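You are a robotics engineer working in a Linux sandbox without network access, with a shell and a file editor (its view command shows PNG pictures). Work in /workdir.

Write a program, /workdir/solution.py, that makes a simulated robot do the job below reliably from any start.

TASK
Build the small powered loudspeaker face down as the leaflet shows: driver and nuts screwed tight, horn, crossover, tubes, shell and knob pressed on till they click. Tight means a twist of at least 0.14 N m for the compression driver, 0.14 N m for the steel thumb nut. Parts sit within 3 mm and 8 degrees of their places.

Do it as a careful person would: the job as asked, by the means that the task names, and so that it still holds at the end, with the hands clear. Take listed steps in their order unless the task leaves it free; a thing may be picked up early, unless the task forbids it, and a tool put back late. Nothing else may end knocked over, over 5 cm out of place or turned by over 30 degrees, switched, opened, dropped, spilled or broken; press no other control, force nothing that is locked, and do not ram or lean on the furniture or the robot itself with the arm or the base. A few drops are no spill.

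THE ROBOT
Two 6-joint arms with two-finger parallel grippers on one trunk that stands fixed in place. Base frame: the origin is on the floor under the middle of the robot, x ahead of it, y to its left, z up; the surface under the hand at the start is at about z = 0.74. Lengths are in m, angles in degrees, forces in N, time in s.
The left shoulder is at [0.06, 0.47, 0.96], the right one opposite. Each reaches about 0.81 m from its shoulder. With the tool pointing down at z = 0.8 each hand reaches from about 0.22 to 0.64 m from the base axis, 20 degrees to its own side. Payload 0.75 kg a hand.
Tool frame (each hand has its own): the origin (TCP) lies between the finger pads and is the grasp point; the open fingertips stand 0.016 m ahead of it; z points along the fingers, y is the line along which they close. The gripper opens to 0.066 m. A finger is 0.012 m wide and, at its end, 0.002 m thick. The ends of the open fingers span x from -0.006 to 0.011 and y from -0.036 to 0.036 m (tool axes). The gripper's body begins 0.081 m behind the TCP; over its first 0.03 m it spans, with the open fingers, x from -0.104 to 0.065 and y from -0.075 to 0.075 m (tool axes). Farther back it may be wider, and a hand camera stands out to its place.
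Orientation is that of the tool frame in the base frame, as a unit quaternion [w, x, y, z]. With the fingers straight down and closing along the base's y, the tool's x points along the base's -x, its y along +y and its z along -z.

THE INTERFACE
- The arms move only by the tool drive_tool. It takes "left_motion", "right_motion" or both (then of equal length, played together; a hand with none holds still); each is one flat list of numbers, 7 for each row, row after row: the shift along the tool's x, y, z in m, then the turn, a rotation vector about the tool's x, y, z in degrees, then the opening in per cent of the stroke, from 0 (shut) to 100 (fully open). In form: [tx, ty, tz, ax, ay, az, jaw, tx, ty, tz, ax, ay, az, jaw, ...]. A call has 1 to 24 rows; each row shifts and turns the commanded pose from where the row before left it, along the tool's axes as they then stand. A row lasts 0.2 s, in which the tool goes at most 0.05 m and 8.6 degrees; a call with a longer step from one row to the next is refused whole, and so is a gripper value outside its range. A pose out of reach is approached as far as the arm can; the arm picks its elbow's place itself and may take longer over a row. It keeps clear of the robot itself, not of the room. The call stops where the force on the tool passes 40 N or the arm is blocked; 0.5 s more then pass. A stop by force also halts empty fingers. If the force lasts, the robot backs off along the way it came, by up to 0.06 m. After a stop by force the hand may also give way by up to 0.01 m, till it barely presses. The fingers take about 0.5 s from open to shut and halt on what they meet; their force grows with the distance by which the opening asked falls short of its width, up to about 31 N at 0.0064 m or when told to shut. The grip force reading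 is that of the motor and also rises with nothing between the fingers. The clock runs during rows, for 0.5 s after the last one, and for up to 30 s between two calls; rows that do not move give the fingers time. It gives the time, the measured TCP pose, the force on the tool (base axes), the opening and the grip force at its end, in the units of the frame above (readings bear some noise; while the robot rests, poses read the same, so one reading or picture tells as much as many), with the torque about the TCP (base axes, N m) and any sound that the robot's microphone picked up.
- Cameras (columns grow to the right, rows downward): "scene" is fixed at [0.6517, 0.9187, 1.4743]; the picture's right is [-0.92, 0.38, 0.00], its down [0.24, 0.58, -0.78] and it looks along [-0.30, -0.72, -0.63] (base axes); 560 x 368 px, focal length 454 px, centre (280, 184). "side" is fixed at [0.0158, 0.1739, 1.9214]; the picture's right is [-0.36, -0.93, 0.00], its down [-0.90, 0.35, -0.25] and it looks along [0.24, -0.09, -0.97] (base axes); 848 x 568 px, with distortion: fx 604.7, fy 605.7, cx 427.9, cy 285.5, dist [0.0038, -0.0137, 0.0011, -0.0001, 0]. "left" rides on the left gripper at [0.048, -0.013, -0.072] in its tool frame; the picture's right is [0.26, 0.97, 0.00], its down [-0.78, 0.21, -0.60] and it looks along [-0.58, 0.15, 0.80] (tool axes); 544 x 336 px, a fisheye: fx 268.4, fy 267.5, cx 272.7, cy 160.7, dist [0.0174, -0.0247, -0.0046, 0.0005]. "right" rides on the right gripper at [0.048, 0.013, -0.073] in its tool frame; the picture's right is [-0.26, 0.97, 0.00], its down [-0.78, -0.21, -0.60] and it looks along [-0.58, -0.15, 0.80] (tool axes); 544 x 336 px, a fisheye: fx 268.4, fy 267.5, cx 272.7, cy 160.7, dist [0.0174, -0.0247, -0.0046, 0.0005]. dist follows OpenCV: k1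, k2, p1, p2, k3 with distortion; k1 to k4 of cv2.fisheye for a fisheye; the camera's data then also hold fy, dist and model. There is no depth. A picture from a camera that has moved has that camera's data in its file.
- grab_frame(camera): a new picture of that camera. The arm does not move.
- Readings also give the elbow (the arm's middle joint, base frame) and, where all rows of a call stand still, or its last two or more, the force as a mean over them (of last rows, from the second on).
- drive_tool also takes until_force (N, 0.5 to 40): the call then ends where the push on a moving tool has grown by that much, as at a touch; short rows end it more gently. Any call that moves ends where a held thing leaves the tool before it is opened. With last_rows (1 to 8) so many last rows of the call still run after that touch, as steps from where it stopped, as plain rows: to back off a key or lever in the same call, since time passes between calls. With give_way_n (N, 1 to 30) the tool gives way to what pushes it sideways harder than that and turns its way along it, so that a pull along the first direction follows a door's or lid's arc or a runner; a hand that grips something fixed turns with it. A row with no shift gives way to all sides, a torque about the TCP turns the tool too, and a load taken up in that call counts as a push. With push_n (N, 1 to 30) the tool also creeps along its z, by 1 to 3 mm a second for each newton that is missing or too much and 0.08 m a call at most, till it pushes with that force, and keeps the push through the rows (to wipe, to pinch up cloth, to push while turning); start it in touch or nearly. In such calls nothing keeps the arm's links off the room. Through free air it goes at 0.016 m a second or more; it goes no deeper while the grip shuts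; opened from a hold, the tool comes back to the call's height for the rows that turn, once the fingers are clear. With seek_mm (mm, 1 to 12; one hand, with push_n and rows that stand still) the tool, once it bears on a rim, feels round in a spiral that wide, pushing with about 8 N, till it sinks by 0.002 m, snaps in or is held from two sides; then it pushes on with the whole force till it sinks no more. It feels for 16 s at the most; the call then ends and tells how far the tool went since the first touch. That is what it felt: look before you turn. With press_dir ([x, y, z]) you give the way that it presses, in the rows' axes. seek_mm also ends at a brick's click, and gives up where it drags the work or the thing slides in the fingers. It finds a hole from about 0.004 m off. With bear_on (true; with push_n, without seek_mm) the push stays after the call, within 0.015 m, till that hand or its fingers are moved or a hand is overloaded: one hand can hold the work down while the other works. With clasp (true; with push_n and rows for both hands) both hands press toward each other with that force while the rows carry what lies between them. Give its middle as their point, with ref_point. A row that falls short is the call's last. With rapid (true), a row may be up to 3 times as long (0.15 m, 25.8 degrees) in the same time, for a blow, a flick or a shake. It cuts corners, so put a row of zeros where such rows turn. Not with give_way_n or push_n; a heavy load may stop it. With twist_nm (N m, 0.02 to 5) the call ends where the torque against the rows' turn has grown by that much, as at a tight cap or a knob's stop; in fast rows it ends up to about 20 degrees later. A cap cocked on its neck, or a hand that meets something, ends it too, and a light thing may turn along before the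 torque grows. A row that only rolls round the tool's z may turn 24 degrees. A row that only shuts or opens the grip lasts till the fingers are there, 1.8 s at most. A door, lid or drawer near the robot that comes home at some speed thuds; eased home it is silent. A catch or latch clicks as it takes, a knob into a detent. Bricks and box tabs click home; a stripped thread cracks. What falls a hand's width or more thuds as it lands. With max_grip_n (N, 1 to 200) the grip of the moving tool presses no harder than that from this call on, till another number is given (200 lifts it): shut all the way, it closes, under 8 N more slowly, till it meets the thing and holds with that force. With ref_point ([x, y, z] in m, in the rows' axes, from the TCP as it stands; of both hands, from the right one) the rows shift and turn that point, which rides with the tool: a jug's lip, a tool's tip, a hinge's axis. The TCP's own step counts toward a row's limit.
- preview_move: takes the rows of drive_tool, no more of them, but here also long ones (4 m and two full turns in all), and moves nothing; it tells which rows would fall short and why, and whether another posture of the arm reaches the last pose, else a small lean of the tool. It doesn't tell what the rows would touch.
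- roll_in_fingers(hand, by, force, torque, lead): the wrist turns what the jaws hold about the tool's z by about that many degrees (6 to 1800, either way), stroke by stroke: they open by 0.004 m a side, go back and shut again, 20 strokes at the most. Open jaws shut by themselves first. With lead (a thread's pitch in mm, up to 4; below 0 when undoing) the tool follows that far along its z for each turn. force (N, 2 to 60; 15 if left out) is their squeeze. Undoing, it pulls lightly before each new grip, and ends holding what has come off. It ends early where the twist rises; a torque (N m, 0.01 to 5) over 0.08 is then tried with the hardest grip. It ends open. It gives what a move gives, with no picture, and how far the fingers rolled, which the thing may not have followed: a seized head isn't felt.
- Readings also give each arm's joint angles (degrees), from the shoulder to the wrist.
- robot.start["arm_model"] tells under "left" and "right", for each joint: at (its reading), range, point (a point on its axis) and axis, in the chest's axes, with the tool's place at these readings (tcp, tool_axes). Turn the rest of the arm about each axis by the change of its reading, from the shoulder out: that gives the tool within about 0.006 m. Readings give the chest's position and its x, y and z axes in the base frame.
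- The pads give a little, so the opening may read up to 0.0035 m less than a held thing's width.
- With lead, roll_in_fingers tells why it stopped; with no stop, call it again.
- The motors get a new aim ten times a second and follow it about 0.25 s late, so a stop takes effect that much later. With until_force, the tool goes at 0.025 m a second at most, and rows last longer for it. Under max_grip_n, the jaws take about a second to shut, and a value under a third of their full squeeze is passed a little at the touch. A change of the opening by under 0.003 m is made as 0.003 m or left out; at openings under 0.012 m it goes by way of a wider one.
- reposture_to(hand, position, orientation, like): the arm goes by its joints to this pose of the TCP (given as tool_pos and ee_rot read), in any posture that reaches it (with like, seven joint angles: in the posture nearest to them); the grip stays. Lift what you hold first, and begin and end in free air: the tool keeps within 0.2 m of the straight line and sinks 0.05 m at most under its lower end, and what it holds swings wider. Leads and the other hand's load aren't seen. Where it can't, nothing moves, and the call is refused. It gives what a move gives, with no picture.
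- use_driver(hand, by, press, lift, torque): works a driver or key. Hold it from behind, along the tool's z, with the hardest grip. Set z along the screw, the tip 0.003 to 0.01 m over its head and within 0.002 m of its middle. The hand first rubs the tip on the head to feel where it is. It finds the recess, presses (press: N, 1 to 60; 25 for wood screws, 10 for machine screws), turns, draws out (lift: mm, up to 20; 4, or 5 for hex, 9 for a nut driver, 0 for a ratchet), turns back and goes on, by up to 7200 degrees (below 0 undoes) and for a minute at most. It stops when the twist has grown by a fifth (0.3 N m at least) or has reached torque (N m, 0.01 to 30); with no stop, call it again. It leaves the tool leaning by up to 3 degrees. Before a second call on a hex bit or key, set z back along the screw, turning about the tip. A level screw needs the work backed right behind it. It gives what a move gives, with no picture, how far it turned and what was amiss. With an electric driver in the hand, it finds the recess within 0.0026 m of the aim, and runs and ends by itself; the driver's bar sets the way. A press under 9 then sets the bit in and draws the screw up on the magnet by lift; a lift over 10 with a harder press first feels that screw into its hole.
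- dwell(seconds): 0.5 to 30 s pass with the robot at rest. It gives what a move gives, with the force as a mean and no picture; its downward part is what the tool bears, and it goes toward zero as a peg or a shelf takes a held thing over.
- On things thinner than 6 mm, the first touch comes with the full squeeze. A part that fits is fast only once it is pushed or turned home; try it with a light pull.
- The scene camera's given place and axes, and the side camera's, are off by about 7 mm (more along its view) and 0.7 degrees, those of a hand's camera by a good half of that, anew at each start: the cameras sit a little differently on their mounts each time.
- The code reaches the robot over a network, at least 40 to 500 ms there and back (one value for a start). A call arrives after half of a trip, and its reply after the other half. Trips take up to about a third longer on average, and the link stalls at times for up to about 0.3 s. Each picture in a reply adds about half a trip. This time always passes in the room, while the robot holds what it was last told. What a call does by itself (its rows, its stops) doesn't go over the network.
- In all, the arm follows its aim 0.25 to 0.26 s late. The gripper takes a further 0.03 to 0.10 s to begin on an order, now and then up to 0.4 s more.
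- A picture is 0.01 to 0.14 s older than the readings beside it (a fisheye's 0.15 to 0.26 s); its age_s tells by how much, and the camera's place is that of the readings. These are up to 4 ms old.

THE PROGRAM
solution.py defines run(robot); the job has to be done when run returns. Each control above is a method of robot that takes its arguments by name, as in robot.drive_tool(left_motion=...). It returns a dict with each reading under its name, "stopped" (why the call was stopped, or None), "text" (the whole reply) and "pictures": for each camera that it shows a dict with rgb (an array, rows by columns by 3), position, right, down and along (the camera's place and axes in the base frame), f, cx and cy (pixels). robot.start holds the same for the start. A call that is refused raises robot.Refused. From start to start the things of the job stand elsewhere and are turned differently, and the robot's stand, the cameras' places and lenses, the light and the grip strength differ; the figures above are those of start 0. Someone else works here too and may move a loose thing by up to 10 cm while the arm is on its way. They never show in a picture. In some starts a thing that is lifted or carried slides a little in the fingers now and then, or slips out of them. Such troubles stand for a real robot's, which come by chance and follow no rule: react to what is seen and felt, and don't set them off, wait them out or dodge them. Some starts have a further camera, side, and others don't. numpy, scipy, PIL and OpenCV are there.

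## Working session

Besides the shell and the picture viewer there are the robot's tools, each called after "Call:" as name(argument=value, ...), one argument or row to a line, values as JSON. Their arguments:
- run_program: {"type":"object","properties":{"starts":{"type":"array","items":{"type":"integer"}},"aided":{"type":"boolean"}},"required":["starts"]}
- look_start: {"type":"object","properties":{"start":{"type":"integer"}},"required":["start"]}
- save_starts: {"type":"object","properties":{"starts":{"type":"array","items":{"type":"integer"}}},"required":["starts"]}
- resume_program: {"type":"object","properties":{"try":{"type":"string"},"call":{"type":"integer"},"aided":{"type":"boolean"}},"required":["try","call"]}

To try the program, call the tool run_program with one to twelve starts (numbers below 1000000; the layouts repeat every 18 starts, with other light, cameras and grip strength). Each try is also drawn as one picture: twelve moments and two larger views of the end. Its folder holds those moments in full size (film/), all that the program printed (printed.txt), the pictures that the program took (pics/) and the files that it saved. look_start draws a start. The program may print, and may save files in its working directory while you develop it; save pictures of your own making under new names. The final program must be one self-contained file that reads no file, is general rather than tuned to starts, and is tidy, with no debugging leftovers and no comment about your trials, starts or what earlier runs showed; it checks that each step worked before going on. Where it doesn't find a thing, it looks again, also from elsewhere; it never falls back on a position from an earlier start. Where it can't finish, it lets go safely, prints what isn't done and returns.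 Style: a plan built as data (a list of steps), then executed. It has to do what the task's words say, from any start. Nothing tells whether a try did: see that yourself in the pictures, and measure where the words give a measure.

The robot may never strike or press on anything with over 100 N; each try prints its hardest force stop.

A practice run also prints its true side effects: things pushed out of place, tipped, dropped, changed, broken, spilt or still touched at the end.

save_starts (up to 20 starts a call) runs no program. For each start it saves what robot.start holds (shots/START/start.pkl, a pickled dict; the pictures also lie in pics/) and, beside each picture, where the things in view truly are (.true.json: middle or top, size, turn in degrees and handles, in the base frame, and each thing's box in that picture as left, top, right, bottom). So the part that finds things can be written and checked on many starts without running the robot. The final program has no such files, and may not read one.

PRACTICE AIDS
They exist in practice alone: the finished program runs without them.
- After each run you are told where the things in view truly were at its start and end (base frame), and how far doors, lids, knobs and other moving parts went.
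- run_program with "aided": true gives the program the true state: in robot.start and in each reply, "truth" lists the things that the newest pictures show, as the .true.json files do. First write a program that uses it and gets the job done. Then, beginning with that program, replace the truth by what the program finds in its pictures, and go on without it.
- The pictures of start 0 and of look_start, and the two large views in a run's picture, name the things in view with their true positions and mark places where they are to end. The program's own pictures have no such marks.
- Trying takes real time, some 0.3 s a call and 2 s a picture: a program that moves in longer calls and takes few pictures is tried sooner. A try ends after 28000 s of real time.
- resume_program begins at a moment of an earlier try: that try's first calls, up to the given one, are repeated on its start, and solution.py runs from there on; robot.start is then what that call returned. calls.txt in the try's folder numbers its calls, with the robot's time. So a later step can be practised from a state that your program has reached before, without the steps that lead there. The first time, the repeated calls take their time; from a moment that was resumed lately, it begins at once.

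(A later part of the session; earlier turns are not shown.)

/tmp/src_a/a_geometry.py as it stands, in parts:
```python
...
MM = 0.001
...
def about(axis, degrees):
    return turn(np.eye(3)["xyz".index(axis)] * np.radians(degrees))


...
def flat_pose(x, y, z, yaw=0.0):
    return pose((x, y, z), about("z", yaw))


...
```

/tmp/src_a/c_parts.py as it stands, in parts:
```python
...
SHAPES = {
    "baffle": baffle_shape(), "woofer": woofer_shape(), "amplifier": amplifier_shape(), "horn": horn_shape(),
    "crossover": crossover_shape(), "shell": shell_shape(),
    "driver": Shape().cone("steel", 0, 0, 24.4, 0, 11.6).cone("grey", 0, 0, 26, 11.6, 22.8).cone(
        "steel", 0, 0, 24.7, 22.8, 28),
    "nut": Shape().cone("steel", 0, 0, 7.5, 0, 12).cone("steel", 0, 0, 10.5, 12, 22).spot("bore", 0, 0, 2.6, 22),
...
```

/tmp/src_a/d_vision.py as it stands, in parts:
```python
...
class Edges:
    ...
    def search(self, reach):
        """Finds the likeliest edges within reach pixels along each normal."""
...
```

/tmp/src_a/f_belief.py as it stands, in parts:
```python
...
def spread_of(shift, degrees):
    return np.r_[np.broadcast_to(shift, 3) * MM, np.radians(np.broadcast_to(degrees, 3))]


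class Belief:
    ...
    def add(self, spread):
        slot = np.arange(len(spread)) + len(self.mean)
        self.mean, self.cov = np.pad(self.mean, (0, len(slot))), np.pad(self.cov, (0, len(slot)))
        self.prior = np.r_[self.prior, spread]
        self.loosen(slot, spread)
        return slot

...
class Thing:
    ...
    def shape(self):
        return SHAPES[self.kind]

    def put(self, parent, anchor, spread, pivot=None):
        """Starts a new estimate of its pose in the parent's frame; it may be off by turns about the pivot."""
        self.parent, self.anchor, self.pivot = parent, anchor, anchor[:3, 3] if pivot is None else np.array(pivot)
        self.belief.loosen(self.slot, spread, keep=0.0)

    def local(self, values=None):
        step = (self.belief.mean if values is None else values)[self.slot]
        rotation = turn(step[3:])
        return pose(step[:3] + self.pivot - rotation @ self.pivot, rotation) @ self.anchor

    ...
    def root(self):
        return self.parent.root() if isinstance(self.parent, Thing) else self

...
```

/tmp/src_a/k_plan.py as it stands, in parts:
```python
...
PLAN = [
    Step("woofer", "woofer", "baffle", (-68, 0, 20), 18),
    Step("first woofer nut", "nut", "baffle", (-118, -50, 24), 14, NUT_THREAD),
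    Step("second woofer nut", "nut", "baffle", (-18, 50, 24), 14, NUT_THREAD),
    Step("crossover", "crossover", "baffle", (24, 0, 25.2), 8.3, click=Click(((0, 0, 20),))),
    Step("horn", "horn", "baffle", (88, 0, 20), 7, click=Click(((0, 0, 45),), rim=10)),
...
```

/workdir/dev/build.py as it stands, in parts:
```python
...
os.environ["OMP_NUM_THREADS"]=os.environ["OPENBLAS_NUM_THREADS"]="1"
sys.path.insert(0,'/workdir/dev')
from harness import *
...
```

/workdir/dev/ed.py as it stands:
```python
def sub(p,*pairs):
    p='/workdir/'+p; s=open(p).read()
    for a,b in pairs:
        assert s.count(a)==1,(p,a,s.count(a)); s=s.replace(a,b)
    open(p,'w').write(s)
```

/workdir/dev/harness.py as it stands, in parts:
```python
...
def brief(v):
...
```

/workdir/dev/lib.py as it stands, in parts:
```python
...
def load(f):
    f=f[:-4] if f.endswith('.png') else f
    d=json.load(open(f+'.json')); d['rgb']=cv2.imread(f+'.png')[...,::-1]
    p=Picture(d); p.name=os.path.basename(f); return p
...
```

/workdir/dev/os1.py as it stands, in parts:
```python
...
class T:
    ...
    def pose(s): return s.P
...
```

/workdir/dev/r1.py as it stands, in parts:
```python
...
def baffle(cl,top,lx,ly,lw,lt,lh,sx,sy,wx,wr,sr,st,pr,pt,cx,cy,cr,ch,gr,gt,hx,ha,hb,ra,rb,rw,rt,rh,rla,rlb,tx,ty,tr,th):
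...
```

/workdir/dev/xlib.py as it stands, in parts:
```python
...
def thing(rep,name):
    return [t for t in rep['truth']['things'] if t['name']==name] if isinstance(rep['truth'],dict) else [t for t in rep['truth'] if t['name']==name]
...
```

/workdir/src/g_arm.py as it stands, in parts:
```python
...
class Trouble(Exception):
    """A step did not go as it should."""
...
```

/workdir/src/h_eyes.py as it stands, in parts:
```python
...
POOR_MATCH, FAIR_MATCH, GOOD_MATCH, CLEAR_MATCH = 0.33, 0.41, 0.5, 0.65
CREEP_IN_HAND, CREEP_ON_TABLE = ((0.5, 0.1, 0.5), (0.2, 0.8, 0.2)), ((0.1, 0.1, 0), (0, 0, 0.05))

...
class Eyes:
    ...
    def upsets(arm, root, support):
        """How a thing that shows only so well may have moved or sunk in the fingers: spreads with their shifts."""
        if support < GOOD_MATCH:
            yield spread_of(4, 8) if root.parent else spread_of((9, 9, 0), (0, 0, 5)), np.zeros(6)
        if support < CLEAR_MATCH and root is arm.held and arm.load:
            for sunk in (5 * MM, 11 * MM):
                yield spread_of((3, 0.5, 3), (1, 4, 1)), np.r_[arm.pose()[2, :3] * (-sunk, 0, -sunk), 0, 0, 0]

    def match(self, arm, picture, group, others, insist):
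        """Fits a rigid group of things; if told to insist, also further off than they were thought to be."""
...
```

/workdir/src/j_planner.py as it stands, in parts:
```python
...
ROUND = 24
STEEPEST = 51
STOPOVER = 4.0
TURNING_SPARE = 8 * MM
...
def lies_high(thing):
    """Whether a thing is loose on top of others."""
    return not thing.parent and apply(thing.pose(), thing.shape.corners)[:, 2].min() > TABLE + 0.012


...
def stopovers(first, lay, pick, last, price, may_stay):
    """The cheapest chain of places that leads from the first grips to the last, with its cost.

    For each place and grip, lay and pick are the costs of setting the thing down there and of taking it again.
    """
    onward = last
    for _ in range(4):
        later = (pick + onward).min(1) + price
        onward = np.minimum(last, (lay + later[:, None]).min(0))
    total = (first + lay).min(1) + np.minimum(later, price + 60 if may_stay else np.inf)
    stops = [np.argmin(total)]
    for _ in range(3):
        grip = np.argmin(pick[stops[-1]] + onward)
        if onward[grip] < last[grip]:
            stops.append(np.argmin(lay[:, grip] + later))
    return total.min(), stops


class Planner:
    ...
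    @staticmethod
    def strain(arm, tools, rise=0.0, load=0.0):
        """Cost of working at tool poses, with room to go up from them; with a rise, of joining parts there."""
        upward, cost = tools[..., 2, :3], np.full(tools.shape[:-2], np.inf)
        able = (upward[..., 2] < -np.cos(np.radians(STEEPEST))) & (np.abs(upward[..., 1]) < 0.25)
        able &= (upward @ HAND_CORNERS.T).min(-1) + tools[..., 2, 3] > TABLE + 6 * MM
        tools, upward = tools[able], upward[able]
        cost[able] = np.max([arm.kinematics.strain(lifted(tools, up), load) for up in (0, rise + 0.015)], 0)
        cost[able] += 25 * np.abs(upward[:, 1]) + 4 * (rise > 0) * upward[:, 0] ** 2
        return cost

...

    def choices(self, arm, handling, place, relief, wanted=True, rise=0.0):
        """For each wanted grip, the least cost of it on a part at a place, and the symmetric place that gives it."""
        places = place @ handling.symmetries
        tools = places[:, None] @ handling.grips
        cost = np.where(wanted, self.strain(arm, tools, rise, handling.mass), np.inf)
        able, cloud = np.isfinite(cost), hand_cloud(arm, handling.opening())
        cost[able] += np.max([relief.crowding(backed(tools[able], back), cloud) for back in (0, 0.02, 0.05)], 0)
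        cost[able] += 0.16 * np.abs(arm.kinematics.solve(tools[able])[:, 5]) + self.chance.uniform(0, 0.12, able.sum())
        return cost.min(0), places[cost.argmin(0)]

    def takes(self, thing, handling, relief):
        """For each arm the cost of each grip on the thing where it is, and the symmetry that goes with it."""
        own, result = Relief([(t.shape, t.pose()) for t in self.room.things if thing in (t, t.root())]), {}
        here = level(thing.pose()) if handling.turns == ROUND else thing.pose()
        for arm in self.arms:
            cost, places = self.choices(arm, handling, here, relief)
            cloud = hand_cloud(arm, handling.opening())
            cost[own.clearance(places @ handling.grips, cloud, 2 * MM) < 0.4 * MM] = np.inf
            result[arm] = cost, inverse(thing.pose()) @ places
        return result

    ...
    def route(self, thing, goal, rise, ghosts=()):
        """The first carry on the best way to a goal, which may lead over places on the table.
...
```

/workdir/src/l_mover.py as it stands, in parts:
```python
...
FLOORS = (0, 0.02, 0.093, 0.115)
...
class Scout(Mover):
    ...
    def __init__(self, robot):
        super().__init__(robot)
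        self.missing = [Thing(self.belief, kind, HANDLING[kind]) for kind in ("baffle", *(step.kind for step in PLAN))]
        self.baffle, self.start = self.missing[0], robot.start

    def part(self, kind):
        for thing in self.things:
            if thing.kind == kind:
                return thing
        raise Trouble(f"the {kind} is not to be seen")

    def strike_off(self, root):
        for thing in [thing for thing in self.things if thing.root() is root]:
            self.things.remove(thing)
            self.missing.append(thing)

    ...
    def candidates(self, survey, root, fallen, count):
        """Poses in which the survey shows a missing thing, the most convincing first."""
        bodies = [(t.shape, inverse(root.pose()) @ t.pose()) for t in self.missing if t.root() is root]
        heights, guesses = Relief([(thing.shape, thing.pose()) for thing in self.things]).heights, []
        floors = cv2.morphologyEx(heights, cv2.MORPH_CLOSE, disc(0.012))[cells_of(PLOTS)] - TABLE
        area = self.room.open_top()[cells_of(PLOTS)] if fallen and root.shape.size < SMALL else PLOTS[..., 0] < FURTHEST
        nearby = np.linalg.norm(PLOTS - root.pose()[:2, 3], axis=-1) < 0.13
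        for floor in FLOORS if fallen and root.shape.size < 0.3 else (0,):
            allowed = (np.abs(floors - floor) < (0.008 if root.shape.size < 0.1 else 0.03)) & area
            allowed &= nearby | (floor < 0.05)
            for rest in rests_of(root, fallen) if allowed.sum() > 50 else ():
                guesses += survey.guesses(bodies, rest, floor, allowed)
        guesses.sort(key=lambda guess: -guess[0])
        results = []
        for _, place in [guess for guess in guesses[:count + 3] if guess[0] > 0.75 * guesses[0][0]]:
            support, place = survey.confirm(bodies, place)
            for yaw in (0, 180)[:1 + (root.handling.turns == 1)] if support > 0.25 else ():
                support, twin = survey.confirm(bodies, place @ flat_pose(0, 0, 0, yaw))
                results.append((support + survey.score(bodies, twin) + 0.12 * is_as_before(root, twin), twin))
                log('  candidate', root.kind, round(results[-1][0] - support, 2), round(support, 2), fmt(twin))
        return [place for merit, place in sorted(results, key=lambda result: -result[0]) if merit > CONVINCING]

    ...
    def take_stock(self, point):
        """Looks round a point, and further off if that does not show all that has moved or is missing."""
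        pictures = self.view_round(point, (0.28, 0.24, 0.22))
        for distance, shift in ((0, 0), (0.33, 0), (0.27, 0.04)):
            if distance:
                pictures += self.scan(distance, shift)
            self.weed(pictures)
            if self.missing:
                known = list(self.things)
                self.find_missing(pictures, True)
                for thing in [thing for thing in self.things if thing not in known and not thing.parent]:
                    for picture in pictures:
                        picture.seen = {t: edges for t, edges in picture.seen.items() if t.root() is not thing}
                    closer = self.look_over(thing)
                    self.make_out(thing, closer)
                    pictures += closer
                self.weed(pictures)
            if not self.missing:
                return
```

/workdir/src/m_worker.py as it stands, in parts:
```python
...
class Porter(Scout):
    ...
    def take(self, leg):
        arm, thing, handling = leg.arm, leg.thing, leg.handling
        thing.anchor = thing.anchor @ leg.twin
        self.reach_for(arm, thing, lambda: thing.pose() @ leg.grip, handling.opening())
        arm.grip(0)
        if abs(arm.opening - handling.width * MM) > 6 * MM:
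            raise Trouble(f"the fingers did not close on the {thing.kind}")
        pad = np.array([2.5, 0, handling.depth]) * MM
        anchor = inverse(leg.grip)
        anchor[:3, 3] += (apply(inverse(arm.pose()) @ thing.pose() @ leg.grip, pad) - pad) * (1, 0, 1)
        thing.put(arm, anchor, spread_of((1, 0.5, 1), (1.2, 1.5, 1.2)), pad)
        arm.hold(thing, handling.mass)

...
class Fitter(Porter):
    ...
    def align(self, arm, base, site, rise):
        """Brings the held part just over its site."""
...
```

```bash
cd /workdir; for r in 030_start129 024_start103 022_start30 033_start155; do echo == $r; awk '/^carry.*shell/{on=1} /^(let_go|TROUBLE)/{if(on)print substr($0,1,80); on=0} on && (/ look /||/aligned|entered|upset|^seat/)' runs/$r/log.txt | sed -E 's/ (cros|driv|nut|woof|horn|tube|knob|ampl):.*//' | cut -c1-120 | head -34; done; sed -n 1,251p src/d_vision.py | sed -n 95,251p
```

```text
== 030_start129
  #791 look left 0.2s shel:0.73/454[-4,0,0,-0d] baff:0.81/232[-4,-2,-0,0d]
  #793 look left 0.2s shel:0.76/692[-4,0,0,-0d] baff:0.82/150[-4,-2,-0,0d]
  #797 look left 0.6s shel:0.37/482[-2,2,13,-0d tilt 1/7] baff:0.70/248[-4,-2,-0,0d]
seat left rear shell (0.0,0.0,20.0) yaw 0.0 tilt 0.0
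  #800 look left 0.8s shel:0.37/479[-1,-2,12,0d tilt 2/7] baff:0.21/140[-4,-2,-0,0d]
  #802 look left 0.9s shel:0.44/476[-1,-1,10,1d tilt 1/6] baff:0.12/130[-4,-2,-0,0d]
  #804 look left 0.8s shel:0.43/475[-1,-1,9,1d tilt 0/5] baff:0.13/129[-4,-2,-0,0d]
  aligned? [-0.2 -3.7 18.2 -0.1  0.5  0.5]
  #806 look left 0.8s shel:0.44/475[-1,-1,8,1d tilt 0/5] baff:0.15/133[-4,-2,-0,0d]
  #808 look left 1.5s shel:0.88/453[-4,-2,1,0d tilt 3/3] baff:0.68/19[-3,-2,-0,0d]
  aligned? [ -0.4 -11.3   6.5  -3.3   0.3  -0. ]
  #810 look left 1.1s shel:0.84/409[-4,-1,2,1d tilt 2/2] baff:0.90/12[-4,-2,-0,0d]
  #812 look left 1.1s shel:0.80/612[-5,-1,1,0d tilt 1/1] baff:0.90/25[-4,-1,-0,-0d]
  aligned? [  0.3 -10.4  11.2  -0.   -0.6   0.6]
  #814 look left 0.4s shel:0.83/536[-5,-1,1,-0d tilt 1/1] baff:0.58/182[-4,-1,-0,-0d]
  #816 look left 0.4s shel:0.85/535[-4,-1,2,-0d tilt 1/1] baff:0.72/157[-4,-1,-0,-0d]
  aligned? [-2.5  4.  11.9  0.4  0.1  0.2]
  #819 look left 0.7s shel:0.89/601[-4,-1,1,0d tilt 1/1] baff:0.74/156[-4,-1,-0,-0d]
  entered? [-1.2  3.6 10.6  0.4  0.3  0.3]
  #822 look left 0.5s shel:0.89/607[-4,-1,1,0d tilt 1/0] baff:0.69/178[-4,-1,-0,-0d]
  #824 look left 0.4s shel:0.87/607[-4,-1,1,-0d tilt 0/0] baff:0.68/108[-4,-1,-0,-0d]
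  #826 look left 0.5s shel:0.81/592[-4,-2,2,1d tilt 0/0] baff:0.55/104[-4,-1,-0,-0d]
  aligned? [-0.9 -0.4  9.7 -0.1  0.2 -0. ]
  #829 look left 0.7s shel:0.86/453[-3,-1,2,-0d tilt 1/0] baff:0.32/131[-3,-2,-0,-0d]
  entered? [-1.7  0.8  3.8  0.7  0.6  0.1]
let_go: held vs anchor [ 0.3  0.3  3.5  0.1 -0.3  0. ]
== 024_start103
  #685 look left 0.1s shel:0.71/320[-2,0,0,-0d]
  #687 look left 0.1s shel:0.75/480[-2,0,0,-0d]
  #693 look left 0.1s shel:0.70/336[-3,1,-2,-0d tilt 3/1]
seat left rear shell (0.0,0.0,20.0) yaw 0.0 tilt 0.0
  #695 look left 0.3s shel:0.62/410[-6,-1,-3,-1d tilt 1/2] baff:0.63/88[-5,-1,-0,0d]
  #697 look left 0.2s shel:0.63/409[-6,-0,-3,-1d tilt 0/2] baff:0.44/91[-5,-1,-0,0d]
  #699 look left 0.3s shel:0.76/392[-6,0,-5,-1d tilt 1/2] baff:0.84/43[-5,-1,-0,0d]
  aligned? [-1.1 -0.3  8.5 -1.2 -0.   0.1]
  #701 look left 0.3s shel:0.61/394[-6,1,-5,-1d tilt 0/3] baff:0.45/91[-5,-1,-0,0d]
  #703 look left 0.2s shel:0.67/394[-7,2,-6,-0d tilt 0/3] baff:0.44/88[-5,-1,-0,0d]
  aligned? [-1.7  0.8 11.5 -0.1  0.3 -0.3]
  #705 look left 0.3s shel:0.61/394[-7,2,-6,-0d tilt 0/4] baff:0.49/90[-5,-1,-0,0d]
  #707 look left 0.3s shel:0.76/396[-6,2,-7,-1d tilt 0/4] baff:0.86/46[-5,-1,-0,0d]
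  aligned? [-0.6 -1.2  8.3 -0.6 -0.1  0.1]
  #710 look left 0.4s shel:0.85/410[-4,0,0,-0d tilt 5/5] baff:0.48/94[-4,-2,-0,0d]
  entered? [ 1.9  6.7 16.3  5.3 -0.3  0.7]
  #713 look left 0.3s shel:0.86/409[-4,1,0,-0d tilt 5/5] baff:0.49/94[-4,-2,-0,0d]
  #715 look left 0.3s shel:0.88/410[-4,0,0,-1d tilt 0/0] baff:0.43/89[-4,-2,-0,0d]
  #717 look left 0.3s shel:0.83/410[-5,0,-1,0d tilt 1/0] baff:0.81/41[-4,-2,-0,0d]
  aligned? [-0.7 -1.3  9.  -0.9  0.2  0. ]
  #719 look left 0.3s shel:0.86/410[-5,-0,-0,-0d tilt 1/1] baff:0.45/88[-4,-2,-0,0d]
  #721 look left 0.3s shel:0.85/408[-5,0,-0,0d tilt 0/0] baff:0.77/44[-4,-2,-0,0d]
  aligned? [-0.6 -1.8  8.8 -0.5  0.1 -0. ]
  #723 look left 0.3s shel:0.87/409[-4,-0,-1,-1d tilt 1/0] baff:0.43/87[-4,-2,-0,0d]
  #725 look left 0.3s shel:0.87/408[-4,-0,-0,0d tilt 0/0] baff:0.41/86[-4,-2,-0,0d]
  aligned? [-2.  -0.4 10.8  0.3  0.2 -0. ]
  #727 look left 0.3s shel:0.88/407[-5,-0,0,-0d tilt 0/0] baff:0.45/90[-4,-2,-0,0d]
  #729 look left 0.3s shel:0.87/407[-4,-1,-0,0d tilt 0/0] baff:0.41/85[-4,-2,-0,0d]
  aligned? [ 0.4  0.3 10.9 -0.1 -0.  -0. ]
  #732 look left 0.4s shel:0.85/406[-4,-0,0,-1d tilt 1/1] baff:0.56/53[-4,-2,-0,0d]
  entered? [-1.6  0.9  3.4  0.5  0.6  0.1]
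let_go: held vs anchor [-1.9  0.3  1.1 -0.   0.1  0.2]
== 022_start30
  #784 look left 0.2s shel:0.82/596[-3,0,0,0d] baff:0.63/38[-1,-3,0,0d]
  #786 look left 0.2s shel:0.81/643[-3,0,0,0d] baff:0.44/9[-1,-3,0,0d]
  #790 look left 0.3s shel:0.75/389[-2,0,3,-0d tilt 1/1] baff:0.40/8[-1,-3,0,-0d]
seat left rear shell (0.0,-0.0,20.0) yaw 0.0 tilt 0.0
  #792 look left 1.1s shel:0.57/419[-1,-11,3,-0d tilt 4/3] baff:0.66/106[-1,-3,0,-0d]
  #794 look left 1.2s shel:0.47/421[-1,-11,3,0d tilt 2/1] baff:0.73/128[-1,-3,0,-0d]
  #796 look left 0.7s shel:0.57/430[-1,-12,2,1d tilt 1/1] baff:0.62/121[-1,-3,0,-0d]
  aligned? [ 3.7  3.6 12.7  0.5  0.3 -0.1]
  #798 look left 0.7s shel:0.65/431[-1,-10,1,1d tilt 1/0] baff:0.44/137[-1,-3,0,-0d]
  #800 look left 0.6s shel:0.62/430[-1,-8,1,-0d tilt 1/1] baff:0.65/122[-1,-3,0,-0d]
  aligned? [-0.3  0.6 14.9  0.4 -0.5 -0.1]
  #803 look left 1.3s shel:0.49/325[-3,-7,-4,-1d tilt 3/1] baff:0.52/166[-2,-2,0,-0d]
  entered? [ 0.2 -2.9  1.1 -2.1  2.6 -0.5]
let_go: held vs anchor [ 2.3 -2.8  5.2  0.4 -0.5 -0.4]
== 033_start155
  #710 look left 0.2s shel:0.79/458[-2,2,0,-0d] baff:0.89/163[-3,-1,-0,0d]
  #712 look left 0.2s shel:0.79/720[-2,1,0,-0d] baff:0.87/132[-3,-1,-0,0d]
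  #717 look left 0.3s shel:0.87/524[-2,1,1,-0d tilt 1/1] baff:0.86/147[-3,-1,-0,-0d]
seat left rear shell (-0.0,0.0,20.0) yaw 0.0 tilt 0.0
  #720 look left 0.5s shel:0.87/503[-3,-2,1,1d tilt 1/0] baff:0.45/134[-3,-1,-0,0d]
  #722 look left 0.5s shel:0.86/503[-3,-2,2,0d tilt 0/1] baff:0.48/126[-3,-1,-0,0d]
  #724 look left 0.4s shel:0.79/511[-3,-2,1,0d tilt 0/0] baff:0.42/120[-3,-1,-0,-0d]
  aligned? [ 0.7 -1.2  9.1 -0.2  0.1  0.1]
  #726 look left 0.5s shel:0.86/503[-3,-2,1,-0d tilt 0/1] baff:0.47/127[-3,-1,-0,-0d]
  #728 look left 0.5s shel:0.77/515[-3,-2,1,-0d tilt 0/1] baff:0.46/120[-3,-1,-0,-0d]
  aligned? [-0.7  0.3  7.7 -0.2 -0.1 -0. ]
TROUBLE rear shell the shell slipped out of the fingers (injected)
  #939 look right 0.6s shel:0.48/401[-1,-1,-5,0d] baff:0.71/94[-2,-1,0,-0d]
  #941 look right 0.7s shel:0.45/528[-1,-1,-5,0d] baff:0.60/205[-2,-1,0,-0d]
  upset baffle 0.24 [(np.float64(0.64), 0)]
  #946 look right 2.6s shel:0.45/407[-3,-3,-8,0d tilt 3/1] baff:0.72/224[-2,-1,-2,1d tilt 0/1]
seat right rear shell (0.0,0.0,20.0) yaw 0.0 tilt 0.0
TROUBLE rear shell the arm was stopped: stopped in row 5 (right hand): the arm w
            gap = np.abs(depth[1] - depth[2]) > 4 * MM
        keep = (depth[0] > distance - 0.6 * MM) & (~alike | (face[1] != face[2]))
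        keep &= np.isfinite(depth[1:]).any(0) & (depth[1:].min(0) > distance - 6 * MM)
        self.points, self.seen, self.pixels, self.normal = points[keep], seen[keep], pixels[keep], normal[keep]
        self.material, self.distance = material[1:, keep], distance[keep]
        change = PALETTE[self.material[1]] - PALETTE[self.material[0]]
        self.signed = np.linalg.norm(np.nan_to_num(change), axis=1) > 50
        self.change = unit(np.nan_to_num(change))
        self.weight = np.where(self.signed, 1.0, np.where(alike[keep], np.where(gap[keep], 0.3, 0.2), 0.7))
        slopes = [(picture.project(self.seen + 1e-5 * axis) - self.pixels) / 1e-5 for axis in np.eye(3)]
        by_shift = np.stack([(s * self.normal).sum(1) for s in slopes], 1) @ place[:3, :3]
        self.jacobian = np.c_[by_shift, np.cross(self.points, by_shift)]

    def __len__(self):
        return len(self.points)

    def rate(self, slope, level):
        """How much a colour slope across each edge looks like that edge, from 0 to 1."""
        size = np.linalg.norm(slope, axis=-1)
        along = np.maximum(np.einsum("n...c,nc->n...", slope, self.change), 0)
        signed = self.signed.reshape((-1,) + (1,) * (size.ndim - 1))
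        strength = np.where(signed, along * along / np.maximum(size, 1e-6), size) / (2.5 + 0.03 * level)
        return strength ** 2 / (1 + strength ** 2), size

    def search(self, reach):
        """Finds the likeliest edges within reach pixels along each normal."""
        steps = np.arange(-reach - 2, reach + 3.0)
        line = self.pixels[:, None] + steps[None, :, None] * self.normal[:, None]
        tangent = (self.normal @ np.array([[0.0, -1.0], [1.0, 0.0]]))[:, None]
        profile = sum(self.picture.sample(self.picture.smooth, line + k * tangent) for k in (-1, 0, 1)) / 3
        usable = self.picture.sees(line)
        score, size = self.rate((profile[:, 2:] - profile[:, :-2]) / 2, profile[:, 1:-1].mean(-1))
        before, here, after = size[:, :-2], size[:, 1:-1], size[:, 2:]
        peak = (here >= before) & (here > after) & usable[:, :-4] & usable[:, 4:]
        fine = steps[2:-2] + np.where(peak, 0.5 * (before - after) / np.minimum(before - 2 * here + after, -1e-6), 0)
        score = np.where(peak, score[:, 1:-1], 0)
        best = np.argsort(-score, axis=1)[:, :4]
        self.offsets, self.scores = np.take_along_axis(fine, best, 1), np.take_along_axis(score, best, 1)
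        return self

    def match(self, moved, blur):
        """Offsets still to go and their weights, when the edges have moved so far along their normals."""
        miss = self.offsets - moved[:, None]
        share = self.scores * np.exp(-0.5 * (miss / blur) ** 2)
        total = share.sum(1)
        return (share * miss).sum(1) / np.maximum(total, 1e-9), self.weight * total / (total + 0.15)

    def support(self, blur=1.0):
        """Share of the expected edges that the picture shows."""
        if not len(self):
            return 0.0
        found = (self.scores * np.exp(-0.5 * (self.offsets / blur) ** 2)).max(1)
        return float(found @ self.weight / self.weight.sum())


class Fit:
    """Fits values with a normal prior to a picture of the bodies that they place, and of others that stay."""

    def __init__(self, picture, bodies_of, others, cov, spacing=4.0):
        self.picture, self.bodies_of, self.others, self.spacing = picture, bodies_of, others, spacing
        self.root, self.x = np.linalg.cholesky(cov), np.zeros(len(cov))
        base = [inverse(p) for p in self.places(self.x)]
        self.trust = np.ones(len(base))
        self.chain = np.array([[small_step(b @ p) for b, p in zip(base, self.places(1e-3 * axis))]
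                               for axis in np.eye(len(cov))]) / 1e-3

    def places(self, x):
        return [place for _, place in self.bodies_of(self.root @ x)]

    def expected(self, spacing):
        bodies = self.bodies_of(self.root @ self.x)
        return [Edges(self.picture, *body, [*bodies[:i], *bodies[i + 1:], *self.others], spacing)
                for i, body in enumerate(bodies)]

    def slopes(self, edges):
        return [e.jacobian @ self.chain[:, i].T for i, e in enumerate(edges)]

    def shift(self, edges, shifts):
        """Starts afresh from the likeliest values that move each body's edges by its shift in pixels."""
        information, pull = np.eye(len(self.x)), np.zeros(len(self.x))
        for e, slope, shift in zip(edges, self.slopes(edges), shifts):
            information += slope.T @ slope / max(len(e), 1)
            pull += slope.T @ (e.normal @ shift) / max(len(e), 1)
        self.x = np.linalg.solve(information, pull)

    def settle(self):
        """Refines the values, first by a coarse search if they are vague; false if too little is in view."""
        edges = self.expected(2 * self.spacing)
        slope = np.vstack(self.slopes(edges))
        if sum(e.weight.sum() for e in edges) < 3:
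            return False
        doubt = np.sqrt(np.square(slope).sum(1).mean())
        if doubt > 3:
            results = []
            for shift, _ in best_shifts([e for e in edges if len(e)], int(min(3.5 * doubt, 45)), 2 + (doubt > 6), 2):
                self.shift(edges, [shift] * len(edges))
                results.append((self.refine((int(min(doubt + 3, 12)), 5, 3)).support(), self.x, self.edges))
            _, self.x, self.edges = max(results, key=lambda result: result[0])
        else:
            self.refine((7, 3) if doubt > 1.2 else (4,))
        self.trust[:] = [np.clip(5 * e.support() - 0.75, 0, 1) for e in self.edges]
        self.refine((2,))
        return True

    def found(self):
        return sum(e.support() * e.weight.sum() for e in self.edges)

    def support(self):
        return self.found() / max(self.weight(), 1e-6)

    def weight(self):
        return sum(e.weight.sum() for e in self.edges)

    def refine(self, reaches):
        for reach in reaches:
            self.edges = [e.search(reach) for e in self.expected(self.spacing * (1.5 if reach > 5 else 1))]
            slopes, step = self.slopes(self.edges), np.zeros(len(self.x))
            for blur in np.geomspace(max(0.6 * reach, 0.8), max(0.2 * reach, 0.6), 8):
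                information, pull = np.eye(len(step)), -(self.x + step)
                for e, slope, trust in zip(self.edges, slopes, self.trust):
                    miss, weight = e.match(slope @ step, blur)
                    weight = trust * weight / (1.5 * max(blur, 1.0)) ** 2 / (1 + e.weight.sum() / 120)
                    information += slope.T @ (slope * weight[:, None])
                    pull += slope.T @ (weight * miss)
                step += np.linalg.solve(information, pull)
            self.x = self.x + step
        for e, slope in zip(self.edges, slopes):
            e.offsets = e.offsets - (slope @ step)[:, None]
        self.values, self.cov = self.root @ self.x, self.root @ np.linalg.inv(information) @ self.root.T
        return self


def small_step(a):
    return np.r_[a[:3, 3], (a[2, 1] - a[1, 2]) / 2, (a[0, 2] - a[2, 0]) / 2, (a[1, 0] - a[0, 1]) / 2]


def best_shifts(edges, reach, stride=2, count=3):
    """Shifts in pixels, best first, that lay the expected edges on those of the picture, with their scores."""
    picture = edges[0].picture
    blurred = cv2.GaussianBlur(picture.rgb.astype(np.float32), (0, 0), 0.6 * stride)
    gradient = [cv2.Sobel(blurred, cv2.CV_32F, *order, ksize=1) * 0.5 * picture.usable[..., None]
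                for order in ((1, 0), (0, 1))]
    steps = np.arange(-(reach // stride), reach // stride + 1) * stride
    shifts = np.stack(np.meshgrid(steps, steps), -1)
    total = np.zeros(shifts.shape[:2])
    for e in edges:
        where = e.pixels[:, None, None] + shifts
        slope = sum(picture.sample(g, where) * e.normal[:, k, None, None, None].astype(np.float32)
                    for k, g in enumerate(gradient))
        score, _ = e.rate(0.7 * slope, picture.sample(blurred.mean(-1), where))
        total += np.tensordot(e.weight, score, 1)
    total /= max(sum(e.weight.sum() for e in edges), 1e-6)
    peaks = np.argwhere(total >= cv2.dilate(total, np.ones((3, 3))))
    peaks = sorted(peaks, key=lambda p: -total[p[0], p[1]])[:count]
    return [(shifts[r, c].astype(float), float(total[r, c])) for r, c in peaks]
```

```bash
cd /workdir; sed -n 958,1046p runs/034_start166/log.txt | grep -v drive_tool | sed -E 's/\[[^]]*\]//g' | cut -c1-170; cat > /tmp/en.py <<'EOF'
import re,glob,collections
C=collections.Counter()
for f in sorted(glob.glob('runs/0[23][0-9]_*/log.txt')):
    n=0;k=None
    for l in open(f):
        if l.startswith('seat'): n=0;k=l.split('(')[0].split()[-1]
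        elif 'entered?' in l: n+=1
        elif k and l.startswith(('let_go','TROUBLE')):
            if n>1: C[(k,n,l[:6])]+=1
            k=None
print(sorted(C.items()))
EOF
python3 /tmp/en.py
```

```text
TROUBLE amplifier plate the amplifier slipped out of the fingers
release 
take_stock _
  #718 look right 0.4s baff:0.33/61 woof:0.79/146 nut:0.85/20 cros:0.72/75 shel:0.58/372 nut:0.05/19
  #720 look right 0.6s baff:0.30/185 shel:0.49/511 nut:0.01/25
  #723 look right 0.5s baff:0.76/206 shel:0.69/430
struck off nut 0.03
  candidate amplifier 0.87 0.62 (480.9,-179.5,740.0) yaw -156.0 tilt 0.0
  candidate amplifier 0.47 0.55 (479.2,-180.4,740.0) yaw 24.2 tilt 0.0
  candidate amplifier 0.6 0.25 (455.7,-187.9,760.0) yaw -165.5 tilt 0.0
  candidate amplifier 0.36 0.31 (462.1,-184.5,760.0) yaw 16.9 tilt 0.0
  candidate amplifier 0.57 0.3 (497.7,-145.0,740.0) yaw 115.4 tilt 0.0
  candidate amplifier 0.5 0.32 (498.0,-138.5,740.0) yaw -61.4 tilt 0.0
found amplifier (480.9,-179.5,740.0) yaw -156.0 tilt 0.0
  candidate nut 0.94 0.29 (350.2,-113.5,855.0) yaw 0.0 tilt 0.0
  candidate nut 0.76 0.27 (347.1,-113.1,877.0) yaw 0.0 tilt 180.0
found nut (350.2,-113.5,855.0) yaw 0.0 tilt 0.0
  #725 look right 0.4s baff:0.36/132 woof:0.82/42 nut:0.82/20 shel:0.44/238 ampl:0.56/195
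  upset amplifier 0.33 
  #727 look right 0.6s baff:0.59/112 shel:0.49/248 ampl:0.48/276 nut:0.01/62
  #729 look right 0.5s baff:0.62/21 woof:0.66/100 cros:0.69/36 shel:0.67/322 ampl:0.28/116 nut:0.06/20
  upset nut 0.0 
  #731 look right 0.6s baff:0.70/302 cros:0.47/54 shel:0.78/424 ampl:0.47/141 nut:0.46/28
  rests nut 
  #731 look right 0.5s baff:0.60/21 woof:0.66/99 cros:0.69/36 shel:0.68/308 ampl:0.33/117 nut:0.45/20
  #731 look right 0.5s baff:0.66/306 cros:0.48/53 shel:0.80/400 ampl:0.51/140 nut:0.48/22
  #734 look left 1.1s baff:0.39/77 woof:0.75/72 nut:0.72/21 cros:0.82/47 shel:0.87/350 nut:0.22/8 nut:0.83/19
  #736 look left 0.6s baff:0.68/315 horn:0.63/22 driv:0.73/35 tube:0.42/47 cros:0.59/23 shel:0.75/520 nut:0.85/22 knob:0.75/22
  #739 look right 0.6s baff:0.78/74 woof:0.48/11 horn:0.27/35 driv:0.77/16 cros:0.76/71 shel:0.83/365 ampl:0.42/54 nut:0.26/20 nut:0.70/7
  #741 look right 0.5s baff:0.82/447 woof:0.48/8 nut:0.82/10 shel:0.78/400 ampl:0.25/47
  adopt? amplifier 
fit amplifier plate
carry Leg(right nut tilt 5 from (371.3,-132.8,863.8) yaw -71.9 tilt 77.1 to (449.6,-386.2,747.5) yaw -20.0 tilt 77.0 cost 0.6 last=False)
  upset nut 0.09 
  #743 look right 0.2s shel:0.64/184 ampl:0.50/131 nut:0.52/28
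  upset amplifier 0.41 
  #745 look right 0.3s shel:0.75/215 ampl:0.55/121 nut:0.31/34
TROUBLE amplifier plate the nut is not where it was
release 
take_stock _
  #749 look right 0.3s baff:0.55/98 woof:0.75/73 horn:0.79/14 nut:0.86/18 cros:0.80/95 shel:0.77/210 ampl:0.61/128 nut:0.35/16
  upset nut 0.3 
  #751 look right 0.4s baff:0.48/21 woof:0.78/61 nut:0.91/17 cros:0.53/73 shel:0.72/271 ampl:0.68/140 nut:0.48/27
  #753 look right 0.4s baff:0.58/321 woof:0.83/12 nut:0.76/20 cros:0.63/15 shel:0.78/369 ampl:0.44/172 nut:0.33/29
  #756 look left 1.0s baff:0.31/75 woof:0.78/69 nut:0.75/21 cros:0.80/47 shel:0.88/348 nut:0.80/19
  #758 look left 0.6s baff:0.72/288 horn:0.63/23 driv:0.76/36 tube:0.52/48 cros:0.54/26 shel:0.74/514 nut:0.84/21 knob:0.79/22
  upset nut 0.27 
  #761 look right 0.5s baff:0.78/77 woof:0.50/13 horn:0.28/36 driv:0.76/18 cros:0.69/83 shel:0.82/360 ampl:0.53/45 nut:0.44/30 nut:0.77/7
  #763 look right 0.6s baff:0.80/450 woof:0.49/8 nut:0.82/10 shel:0.77/388 ampl:0.44/50 nut:0.22/17
fit amplifier plate
carry Leg(right nut tilt 5 from (416.5,-122.9,863.8) yaw -72.0 tilt 77.2 to (449.6,-311.2,747.5) yaw -20.0 tilt 77.0 cost 0.6 last=False)
  #765 look right 0.2s shel:0.68/188 ampl:0.62/132 nut:0.51/28
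  upset nut 0.27 
  #767 look right 0.3s shel:0.76/227 ampl:0.45/125 nut:0.46/34
TROUBLE amplifier plate the fingers did not close on the nut
release 
[(('crossover', 2, 'let_go'), 9), (('driver', 2, 'let_go'), 2), (('knob', 6, 'TROUBL'), 8), (('nut', 2, 'let_go'), 5), (('nut', 3, 'let_go'), 1), (('plate', 2, 'let_go'), 1), (('plate', 4, 'TROUBL'), 1), (('plate', 6, 'TROUBL'), 1), (('plate', 6, 'let_go'), 1), (('shell', 2, 'let_go'), 3), (('shell', 3, 'TROUBL'), 1), (('tube', 2, 'let_go'), 3), (('tube', 3, 'let_go'), 3), (('woofer', 2, 'let_go'), 2), (('woofer', 3, 'TROUBL'), 1), (('woofer', 6, 'TROUBL'), 1)]
```

```bash
cd /workdir; cat > /tmp/mi.py <<'EOF'
import re,glob
for f in sorted(glob.glob('runs/0[23][0-9]_*/log.txt')):
    L=open(f).read().split('\n')
    for i,l in enumerate(L):
        m=re.match(r'\s+rests (\w+) \[(.*)',l)
        if not m: continue
        k=m.group(1); txt=m.group(2); j=i
        while ']' not in txt: j+=1; txt+=' '+L[j]
        mer=[float(x) for x in txt.split(']')[0].split()]
        fd=[x for x in L[max(0,i-60):i] if x.startswith('found '+k)]
        z=re.search(r',([\d.]+)\)',fd[-1]).group(1) if fd else '?'
        looks=[x for x in L[i-7:j+4] if ' look ' in x[:14]][-2:]
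        it=[[(s,e) for kk,s,e in re.findall(r'(\w+):([\d.]+)/\d+\[?([^\] ]*)',x) if kk==k[:4]] for x in looks]
        print(f[5:17].replace('start',''),k,z,'max',max(mer),'own',mer[-1],[x[:2] for x in it])
EOF
python3 /tmp/mi.py | sed "s/'//g" | cut -c1-150
```

```text
024_106 nut 740.0 max -48.0 own -53.0 [[(0.04, 286,76,-1)], [(0.02, 286,76,-1)]]
024_106 nut 843.5 max -35.0 own -44.0 [[(0.32, 277,126,92)], [(0.04, 277,126,92)]]
024_106 nut 750.5 max -49.0 own -49.0 [[(0.06, 194,-303,-25)], [(0.03, 194,-303,-25)]]
024_107 nut 762.0 max 24.0 own 24.0 [[(0.72, -2,3,0), (0.78, -2,3,0)], []]
024_107 nut 740.0 max -43.0 own -55.0 [[(0.02, )], [(0.03, )]]
024_107 nut 740.0 max 16.0 own 16.0 [[(0.76, )], []]
024_107 nut 762.0 max 26.0 own 26.0 [[(0.82, -3,4,0)], []]
024_107 nut 750.5 max -42.0 own -53.0 [[(0.04, 338,-475,-25)], [(0.08, 338,-475,-25)]]
024_108 driver 740.0 max 70.0 own 70.0 [[(0.65, 2,1,-0)], []]
024_109 nut 740.0 max 16.0 own 16.0 [[(0.79, -4,-2,0)], [(0.68, -4,-2,0)]]
024_110 knob 740.0 max 33.0 own 33.0 [[(0.81, -1,3,0)], []]
024_110 nut 762.0 max 28.0 own 28.0 [[(0.81, -4,4,0)], [(0.82, -1,4,-0)]]
030_129 nut 750.5 max 1.0 own 1.0 [[(0.36, -4,1,2)], [(0.92, -4,-3,0)]]
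030_129 nut 740.0 max 5.0 own -10.0 [[(0.47, -3,-1,1)], [(0.54, -3,-0,0)]]
030_132 nut 740.0 max -3.0 own -13.0 [[(0.53, -2,0,1)], [(0.74, -1,-1,-0), (0.43, -2,0,2)]]
030_133 nut 750.5 max 13.0 own 13.0 [[(0.75, 2,-1,0), (0.52, 2,-1,0)], [(0.85, 2,-0,0)]]
030_133 nut 750.5 max 12.0 own 12.0 [[(0.70, 2,-1,0), (0.55, 2,-1,0)], [(0.86, 2,-0,0)]]
031_143 nut 762.0 max 32.0 own 32.0 [[(0.88, -4,5,0)], []]
033_155 nut 740.0 max 26.0 own 26.0 [[(0.79, -3,-1,0)], []]
033_156 nut 760.0 max 29.0 own 29.0 [[(0.89, -2,-3,1), (0.80, -2,-3,-0)], [(0.82, -2,-3,1), (0.80, -2,-3,-0)]]
033_156 nut 767.5 max -7.0 own -12.0 [[(0.54, -33,42,-2), (0.83, -2,-3,-0)], [(0.30, -33,42,-2), (0.92, -2,-3,-0)]]
033_156 nut 782.1 max -13.0 own -13.0 [[(0.27, 27,45,-1), (0.88, -2,-3,-0)], [(0.29, 27,45,-1), (0.71, -2,-3,-0)]]
033_156 nut 782.1 max -10.0 own -19.0 [[(0.42, 26,41,-2), (0.71, -2,-3,-0)], [(0.22, 26,41,-2), (0.87, -2,-2,-0)]]
033_156 nut 767.5 max -7.0 own -8.0 [[(0.34, 34,45,-4), (0.85, -2,-2,-0)], [(0.38, 35,45,-4)]]
033_157 nut 740.0 max 24.0 own 24.0 [[(0.78, -3,-2,0)], [(0.85, -3,-2,0)]]
033_157 knob 740.0 max 32.0 own 32.0 [[(0.78, -4,-2,0)], []]
033_157 nut 877.0 max 9.0 own -2.0 [[(0.62, -33,42,-8)], [(0.86, -3,-2,1), (0.50, -40,37,-8)]]
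033_158 nut 740.0 max 24.0 own 24.0 [[(0.81, 4,-1,0)], [(0.82, 4,0,0), (0.89, 4,0,-0)]]
033_159 nut 740.0 max 32.0 own -7.0 [[(0.75, 3,2,1), (0.82, 4,2,0)], [(0.73, 3,2,1), (0.82, 4,2,0)]]
033_159 knob 740.0 max 34.0 own 34.0 [[(0.79, 4,2,0)], []]
033_159 knob 740.0 max 30.0 own 30.0 [[(0.76, 4,2,0)], [(0.79, 4,2,0)]]
033_159 knob 740.0 max 26.0 own 26.0 [[(0.70, 4,2,0)], [(0.78, 4,2,0)]]
033_159 knob 740.0 max 32.0 own 32.0 [[(0.80, 4,3,0)], [(0.79, 4,2,0)]]
033_159 knob 740.0 max 31.0 own 31.0 [[(0.76, 4,2,0)], []]
033_162 nut 740.0 max 0.0 own -10.0 [[(0.50, -1,2,0)], [(0.53, -0,3,-0)]]
033_162 nut 747.5 max 18.0 own -5.0 [[(0.70, 4,3,1)], [(0.65, 5,3,1)]]
033_162 nut 747.5 max 23.0 own 20.0 [[(0.67, 4,2,0), (0.66, 2,3,-0)], [(0.71, 2,3,-0)]]
033_163 nut 740.0 max 16.0 own 16.0 [[(0.65, -4,-3,0), (0.68, -4,-3,0)], [(0.82, -5,-1,0), (0.70, -4,-3,0)]]
034_166 nut 855.0 max 1.0 own -13.0 [[(0.45, -39,64,115)], [(0.48, -39,64,115)]]
034_171 nut 740.0 max 22.0 own 22.0 [[(0.78, 3,1,0)], [(0.81, 3,-1,-0)]]
034_171 knob 855.0 max 24.0 own -2.0 [[(0.80, 6,-1,-2)], [(0.69, 5,-1,-2)]]
```

```bash
cd /workdir; cat > /tmp/e2.py <<'EOF'
import sys; sys.path.insert(0,'/workdir/dev')
from ed import sub
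sub('src/h_eyes.py',
('''        if support < CLEAR_MATCH and root is arm.held and arm.load:
''','''        if support < CLEAR_MATCH and root is arm.held and arm.load and root.shape.size < WHOLLY_IN_VIEW:
'''),
('''CREEP_IN_HAND,''','''WHOLLY_IN_VIEW = 0.2
CREEP_IN_HAND,'''))
sub('src/l_mover.py',
('''        self.baffle, self.start = self.missing[0], robot.start
''','''        self.baffle, self.start, self.mistaken = self.missing[0], robot.start, set()
'''),
('''        for floor in FLOORS if fallen and root.shape.size < 0.3 else (0,):
''','''        for floor in FLOORS if fallen and root.shape.size < 0.3 and root not in self.mistaken else (0,):
'''),
('''        """Looks round a point, and further off if that does not show all that has moved or is missing."""
''','''        """Looks round a point, and further off if that does not show all that has moved or is missing.

        A part for which something on the loudspeaker was mistaken is this once looked for on the table alone.
        """
'''),
('''            if not self.missing:
                return
''','''            if not self.missing:
                break
        self.mistaken.clear()
'''))
sub('src/m_worker.py',
('''        if abs(arm.opening - handling.width * MM) > 6 * MM:
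            raise Trouble(f"the fingers did not close on the {thing.kind}")
''','''        if arm.opening < 3 * MM and lies_high(thing):
            self.strike_off(thing)
            self.mistaken.add(thing)
        if abs(arm.opening - handling.width * MM) > 6 * MM:
            raise Trouble(f"the fingers did not close on the {thing.kind}")
'''),
('''        for _ in range(4):
            self.align(''','''        for _ in range(3):
            self.align('''))
sub('src/j_planner.py',
('''    def strain(arm, tools, rise=0.0, load=0.0):
''','''    def strain(arm, tools, rise=0.0, load=0.0, skew=SKEW):
'''),
('''(np.abs(upward[..., 1]) < 0.25)''','''(np.abs(upward[..., 1]) < skew)'''),
('''STEEPEST = 51
''','''STEEPEST, SKEW = 51, 0.25
'''),
('''    def choices(self, arm, handling, place, relief, wanted=True, rise=0.0):
''','''    def choices(self, arm, handling, place, relief, wanted=True, rise=0.0, skew=SKEW):
'''),
('''self.strain(arm, tools, rise, handling.mass), np.inf)''','''self.strain(arm, tools, rise, handling.mass, skew), np.inf)'''),
('''            cost, places = self.choices(arm, handling, here, relief)
''','''            cost, places = self.choices(arm, handling, here, relief, skew=SKEW * (1 + lies_high(thing)))
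'''))
EOF
python3 /tmp/e2.py; grep -n "size" src/b_shapes.py | head; python3 - <<'EOF'
import sys; sys.path.insert(0,'/workdir/dev')
from harness import *
print({k:round(s.size,3) for k,s in SHAPES.items()})
import glob
print(sorted(glob.glob('runs/034_start164/cp*.pkl')))
EOF
grep -n "CHECKPOINT" runs/034_start164/log.txt; tail -c 300 src/l_mover.py
```

```text
60:    def size(self):
{'baffle': 0.349, 'woofer': 0.179, 'amplifier': 0.216, 'horn': 0.11, 'crossover': 0.116, 'shell': 0.389, 'driver': 0.079, 'nut': 0.037, 'knob': 0.035, 'tube': 0.067}
['runs/034_start164/cp146.pkl', 'runs/034_start164/cp190.pkl', 'runs/034_start164/cp291.pkl', 'runs/034_start164/cp394.pkl', 'runs/034_start164/cp67.pkl']
131:CHECKPOINT 67 woofer
229:CHECKPOINT 146 woofer
288:CHECKPOINT 190 first woofer nut
410:CHECKPOINT 291 second woofer nut
533:CHECKPOINT 394 crossover
.seen.items() if t.root() is not thing}
                    closer = self.look_over(thing)
                    self.make_out(thing, closer)
                    pictures += closer
                self.weed(pictures)
            if not self.missing:
                break
        self.mistaken.clear()
```

```bash
cd /workdir; cat > /tmp/t1.py <<'EOF'
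import sys; sys.path.insert(0,'/workdir/dev')
from harness import *
import harness; os.chdir('/tmp')
w=pickle.load(open('/workdir/runs/034_start164/cp394.pkl','rb'))
c=w.part('crossover'); st=PLAN[3]; site=w.baffle.pose()@st.local()
for tilt in (0,-12,-18,-24,18,24):
  for yaw in (0,180):
    c.put(None,site@pose((-.0026,0,.0058),about('y',tilt))@flat_pose(0,0,0,yaw),spread_of(1,1))
    t=time.time(); leg=w.planner.route(c,site,st.rise*MM)
    print(tilt,yaw,lies_high(c),brief(leg) if leg else None,round(time.time()-t,1))
EOF
python3 /tmp/t1.py
```

```text
0 0 True Leg(left crossover tilt 0 from (373.8,29.9,771.0) yaw -69.5 tilt 0.1 to (374.7,27.4,765.2) yaw -69.5 tilt 0.1 cost 0.4 last=True) 0.2
0 180 True Leg(left crossover tilt 0 from (373.8,29.9,771.0) yaw 110.5 tilt 0.1 to (374.7,27.4,765.2) yaw -69.5 tilt 0.1 cost 0.4 last=True) 0.2
-12 0 True Leg(left crossover tilt 11 from (373.8,29.9,771.0) yaw -69.5 tilt 12.1 to (374.7,27.4,765.2) yaw 110.5 tilt 0.1 cost 5.4 last=True) 0.2
-12 180 True Leg(left crossover tilt 11 from (373.8,29.9,771.0) yaw 110.5 tilt 12.1 to (374.7,27.4,765.2) yaw 110.5 tilt 0.1 cost 5.4 last=True) 0.2
-18 0 True Leg(right crossover tilt 21 from (373.8,29.9,771.0) yaw -69.5 tilt 18.1 to (374.7,27.4,765.2) yaw -69.5 tilt 0.1 cost 9.1 last=True) 0.6
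-18 180 True Leg(right crossover tilt 21 from (373.8,29.9,771.0) yaw 110.5 tilt 18.1 to (374.7,27.4,765.2) yaw -69.5 tilt 0.1 cost 9.1 last=True) 0.6
-24 0 True Leg(left crossover tilt 23 from (373.8,29.9,771.0) yaw -69.5 tilt 24.1 to (374.7,27.4,765.2) yaw 110.5 tilt 0.1 cost 14.1 last=True) 0.6
-24 180 True Leg(left crossover tilt 23 from (373.8,29.9,771.0) yaw 110.5 tilt 24.1 to (374.7,27.4,765.2) yaw 110.5 tilt 0.1 cost 14.1 last=True) 0.5
18 0 True Leg(right crossover tilt 23 from (373.8,29.9,771.0) yaw -69.5 tilt 17.9 to (374.7,27.4,765.2) yaw -69.5 tilt 0.1 cost 8.2 last=True) 0.6
18 180 True Leg(right crossover tilt 23 from (373.8,29.9,771.0) yaw 110.5 tilt 17.9 to (374.7,27.4,765.2) yaw -69.5 tilt 0.1 cost 8.2 last=True) 0.6
24 0 True Leg(right crossover tilt 24 from (373.8,29.9,771.0) yaw -69.5 tilt 23.9 to (505.0,-150.0,740.0) yaw -105.0 tilt 0.0 cost 12.5 last=False) 0.6
24 180 True Leg(right crossover tilt 29 from (373.8,29.9,771.0) yaw 110.5 tilt 23.9 to (475.0,-150.0,740.0) yaw -105.0 tilt 0.0 cost 12.4 last=False) 0.6
```

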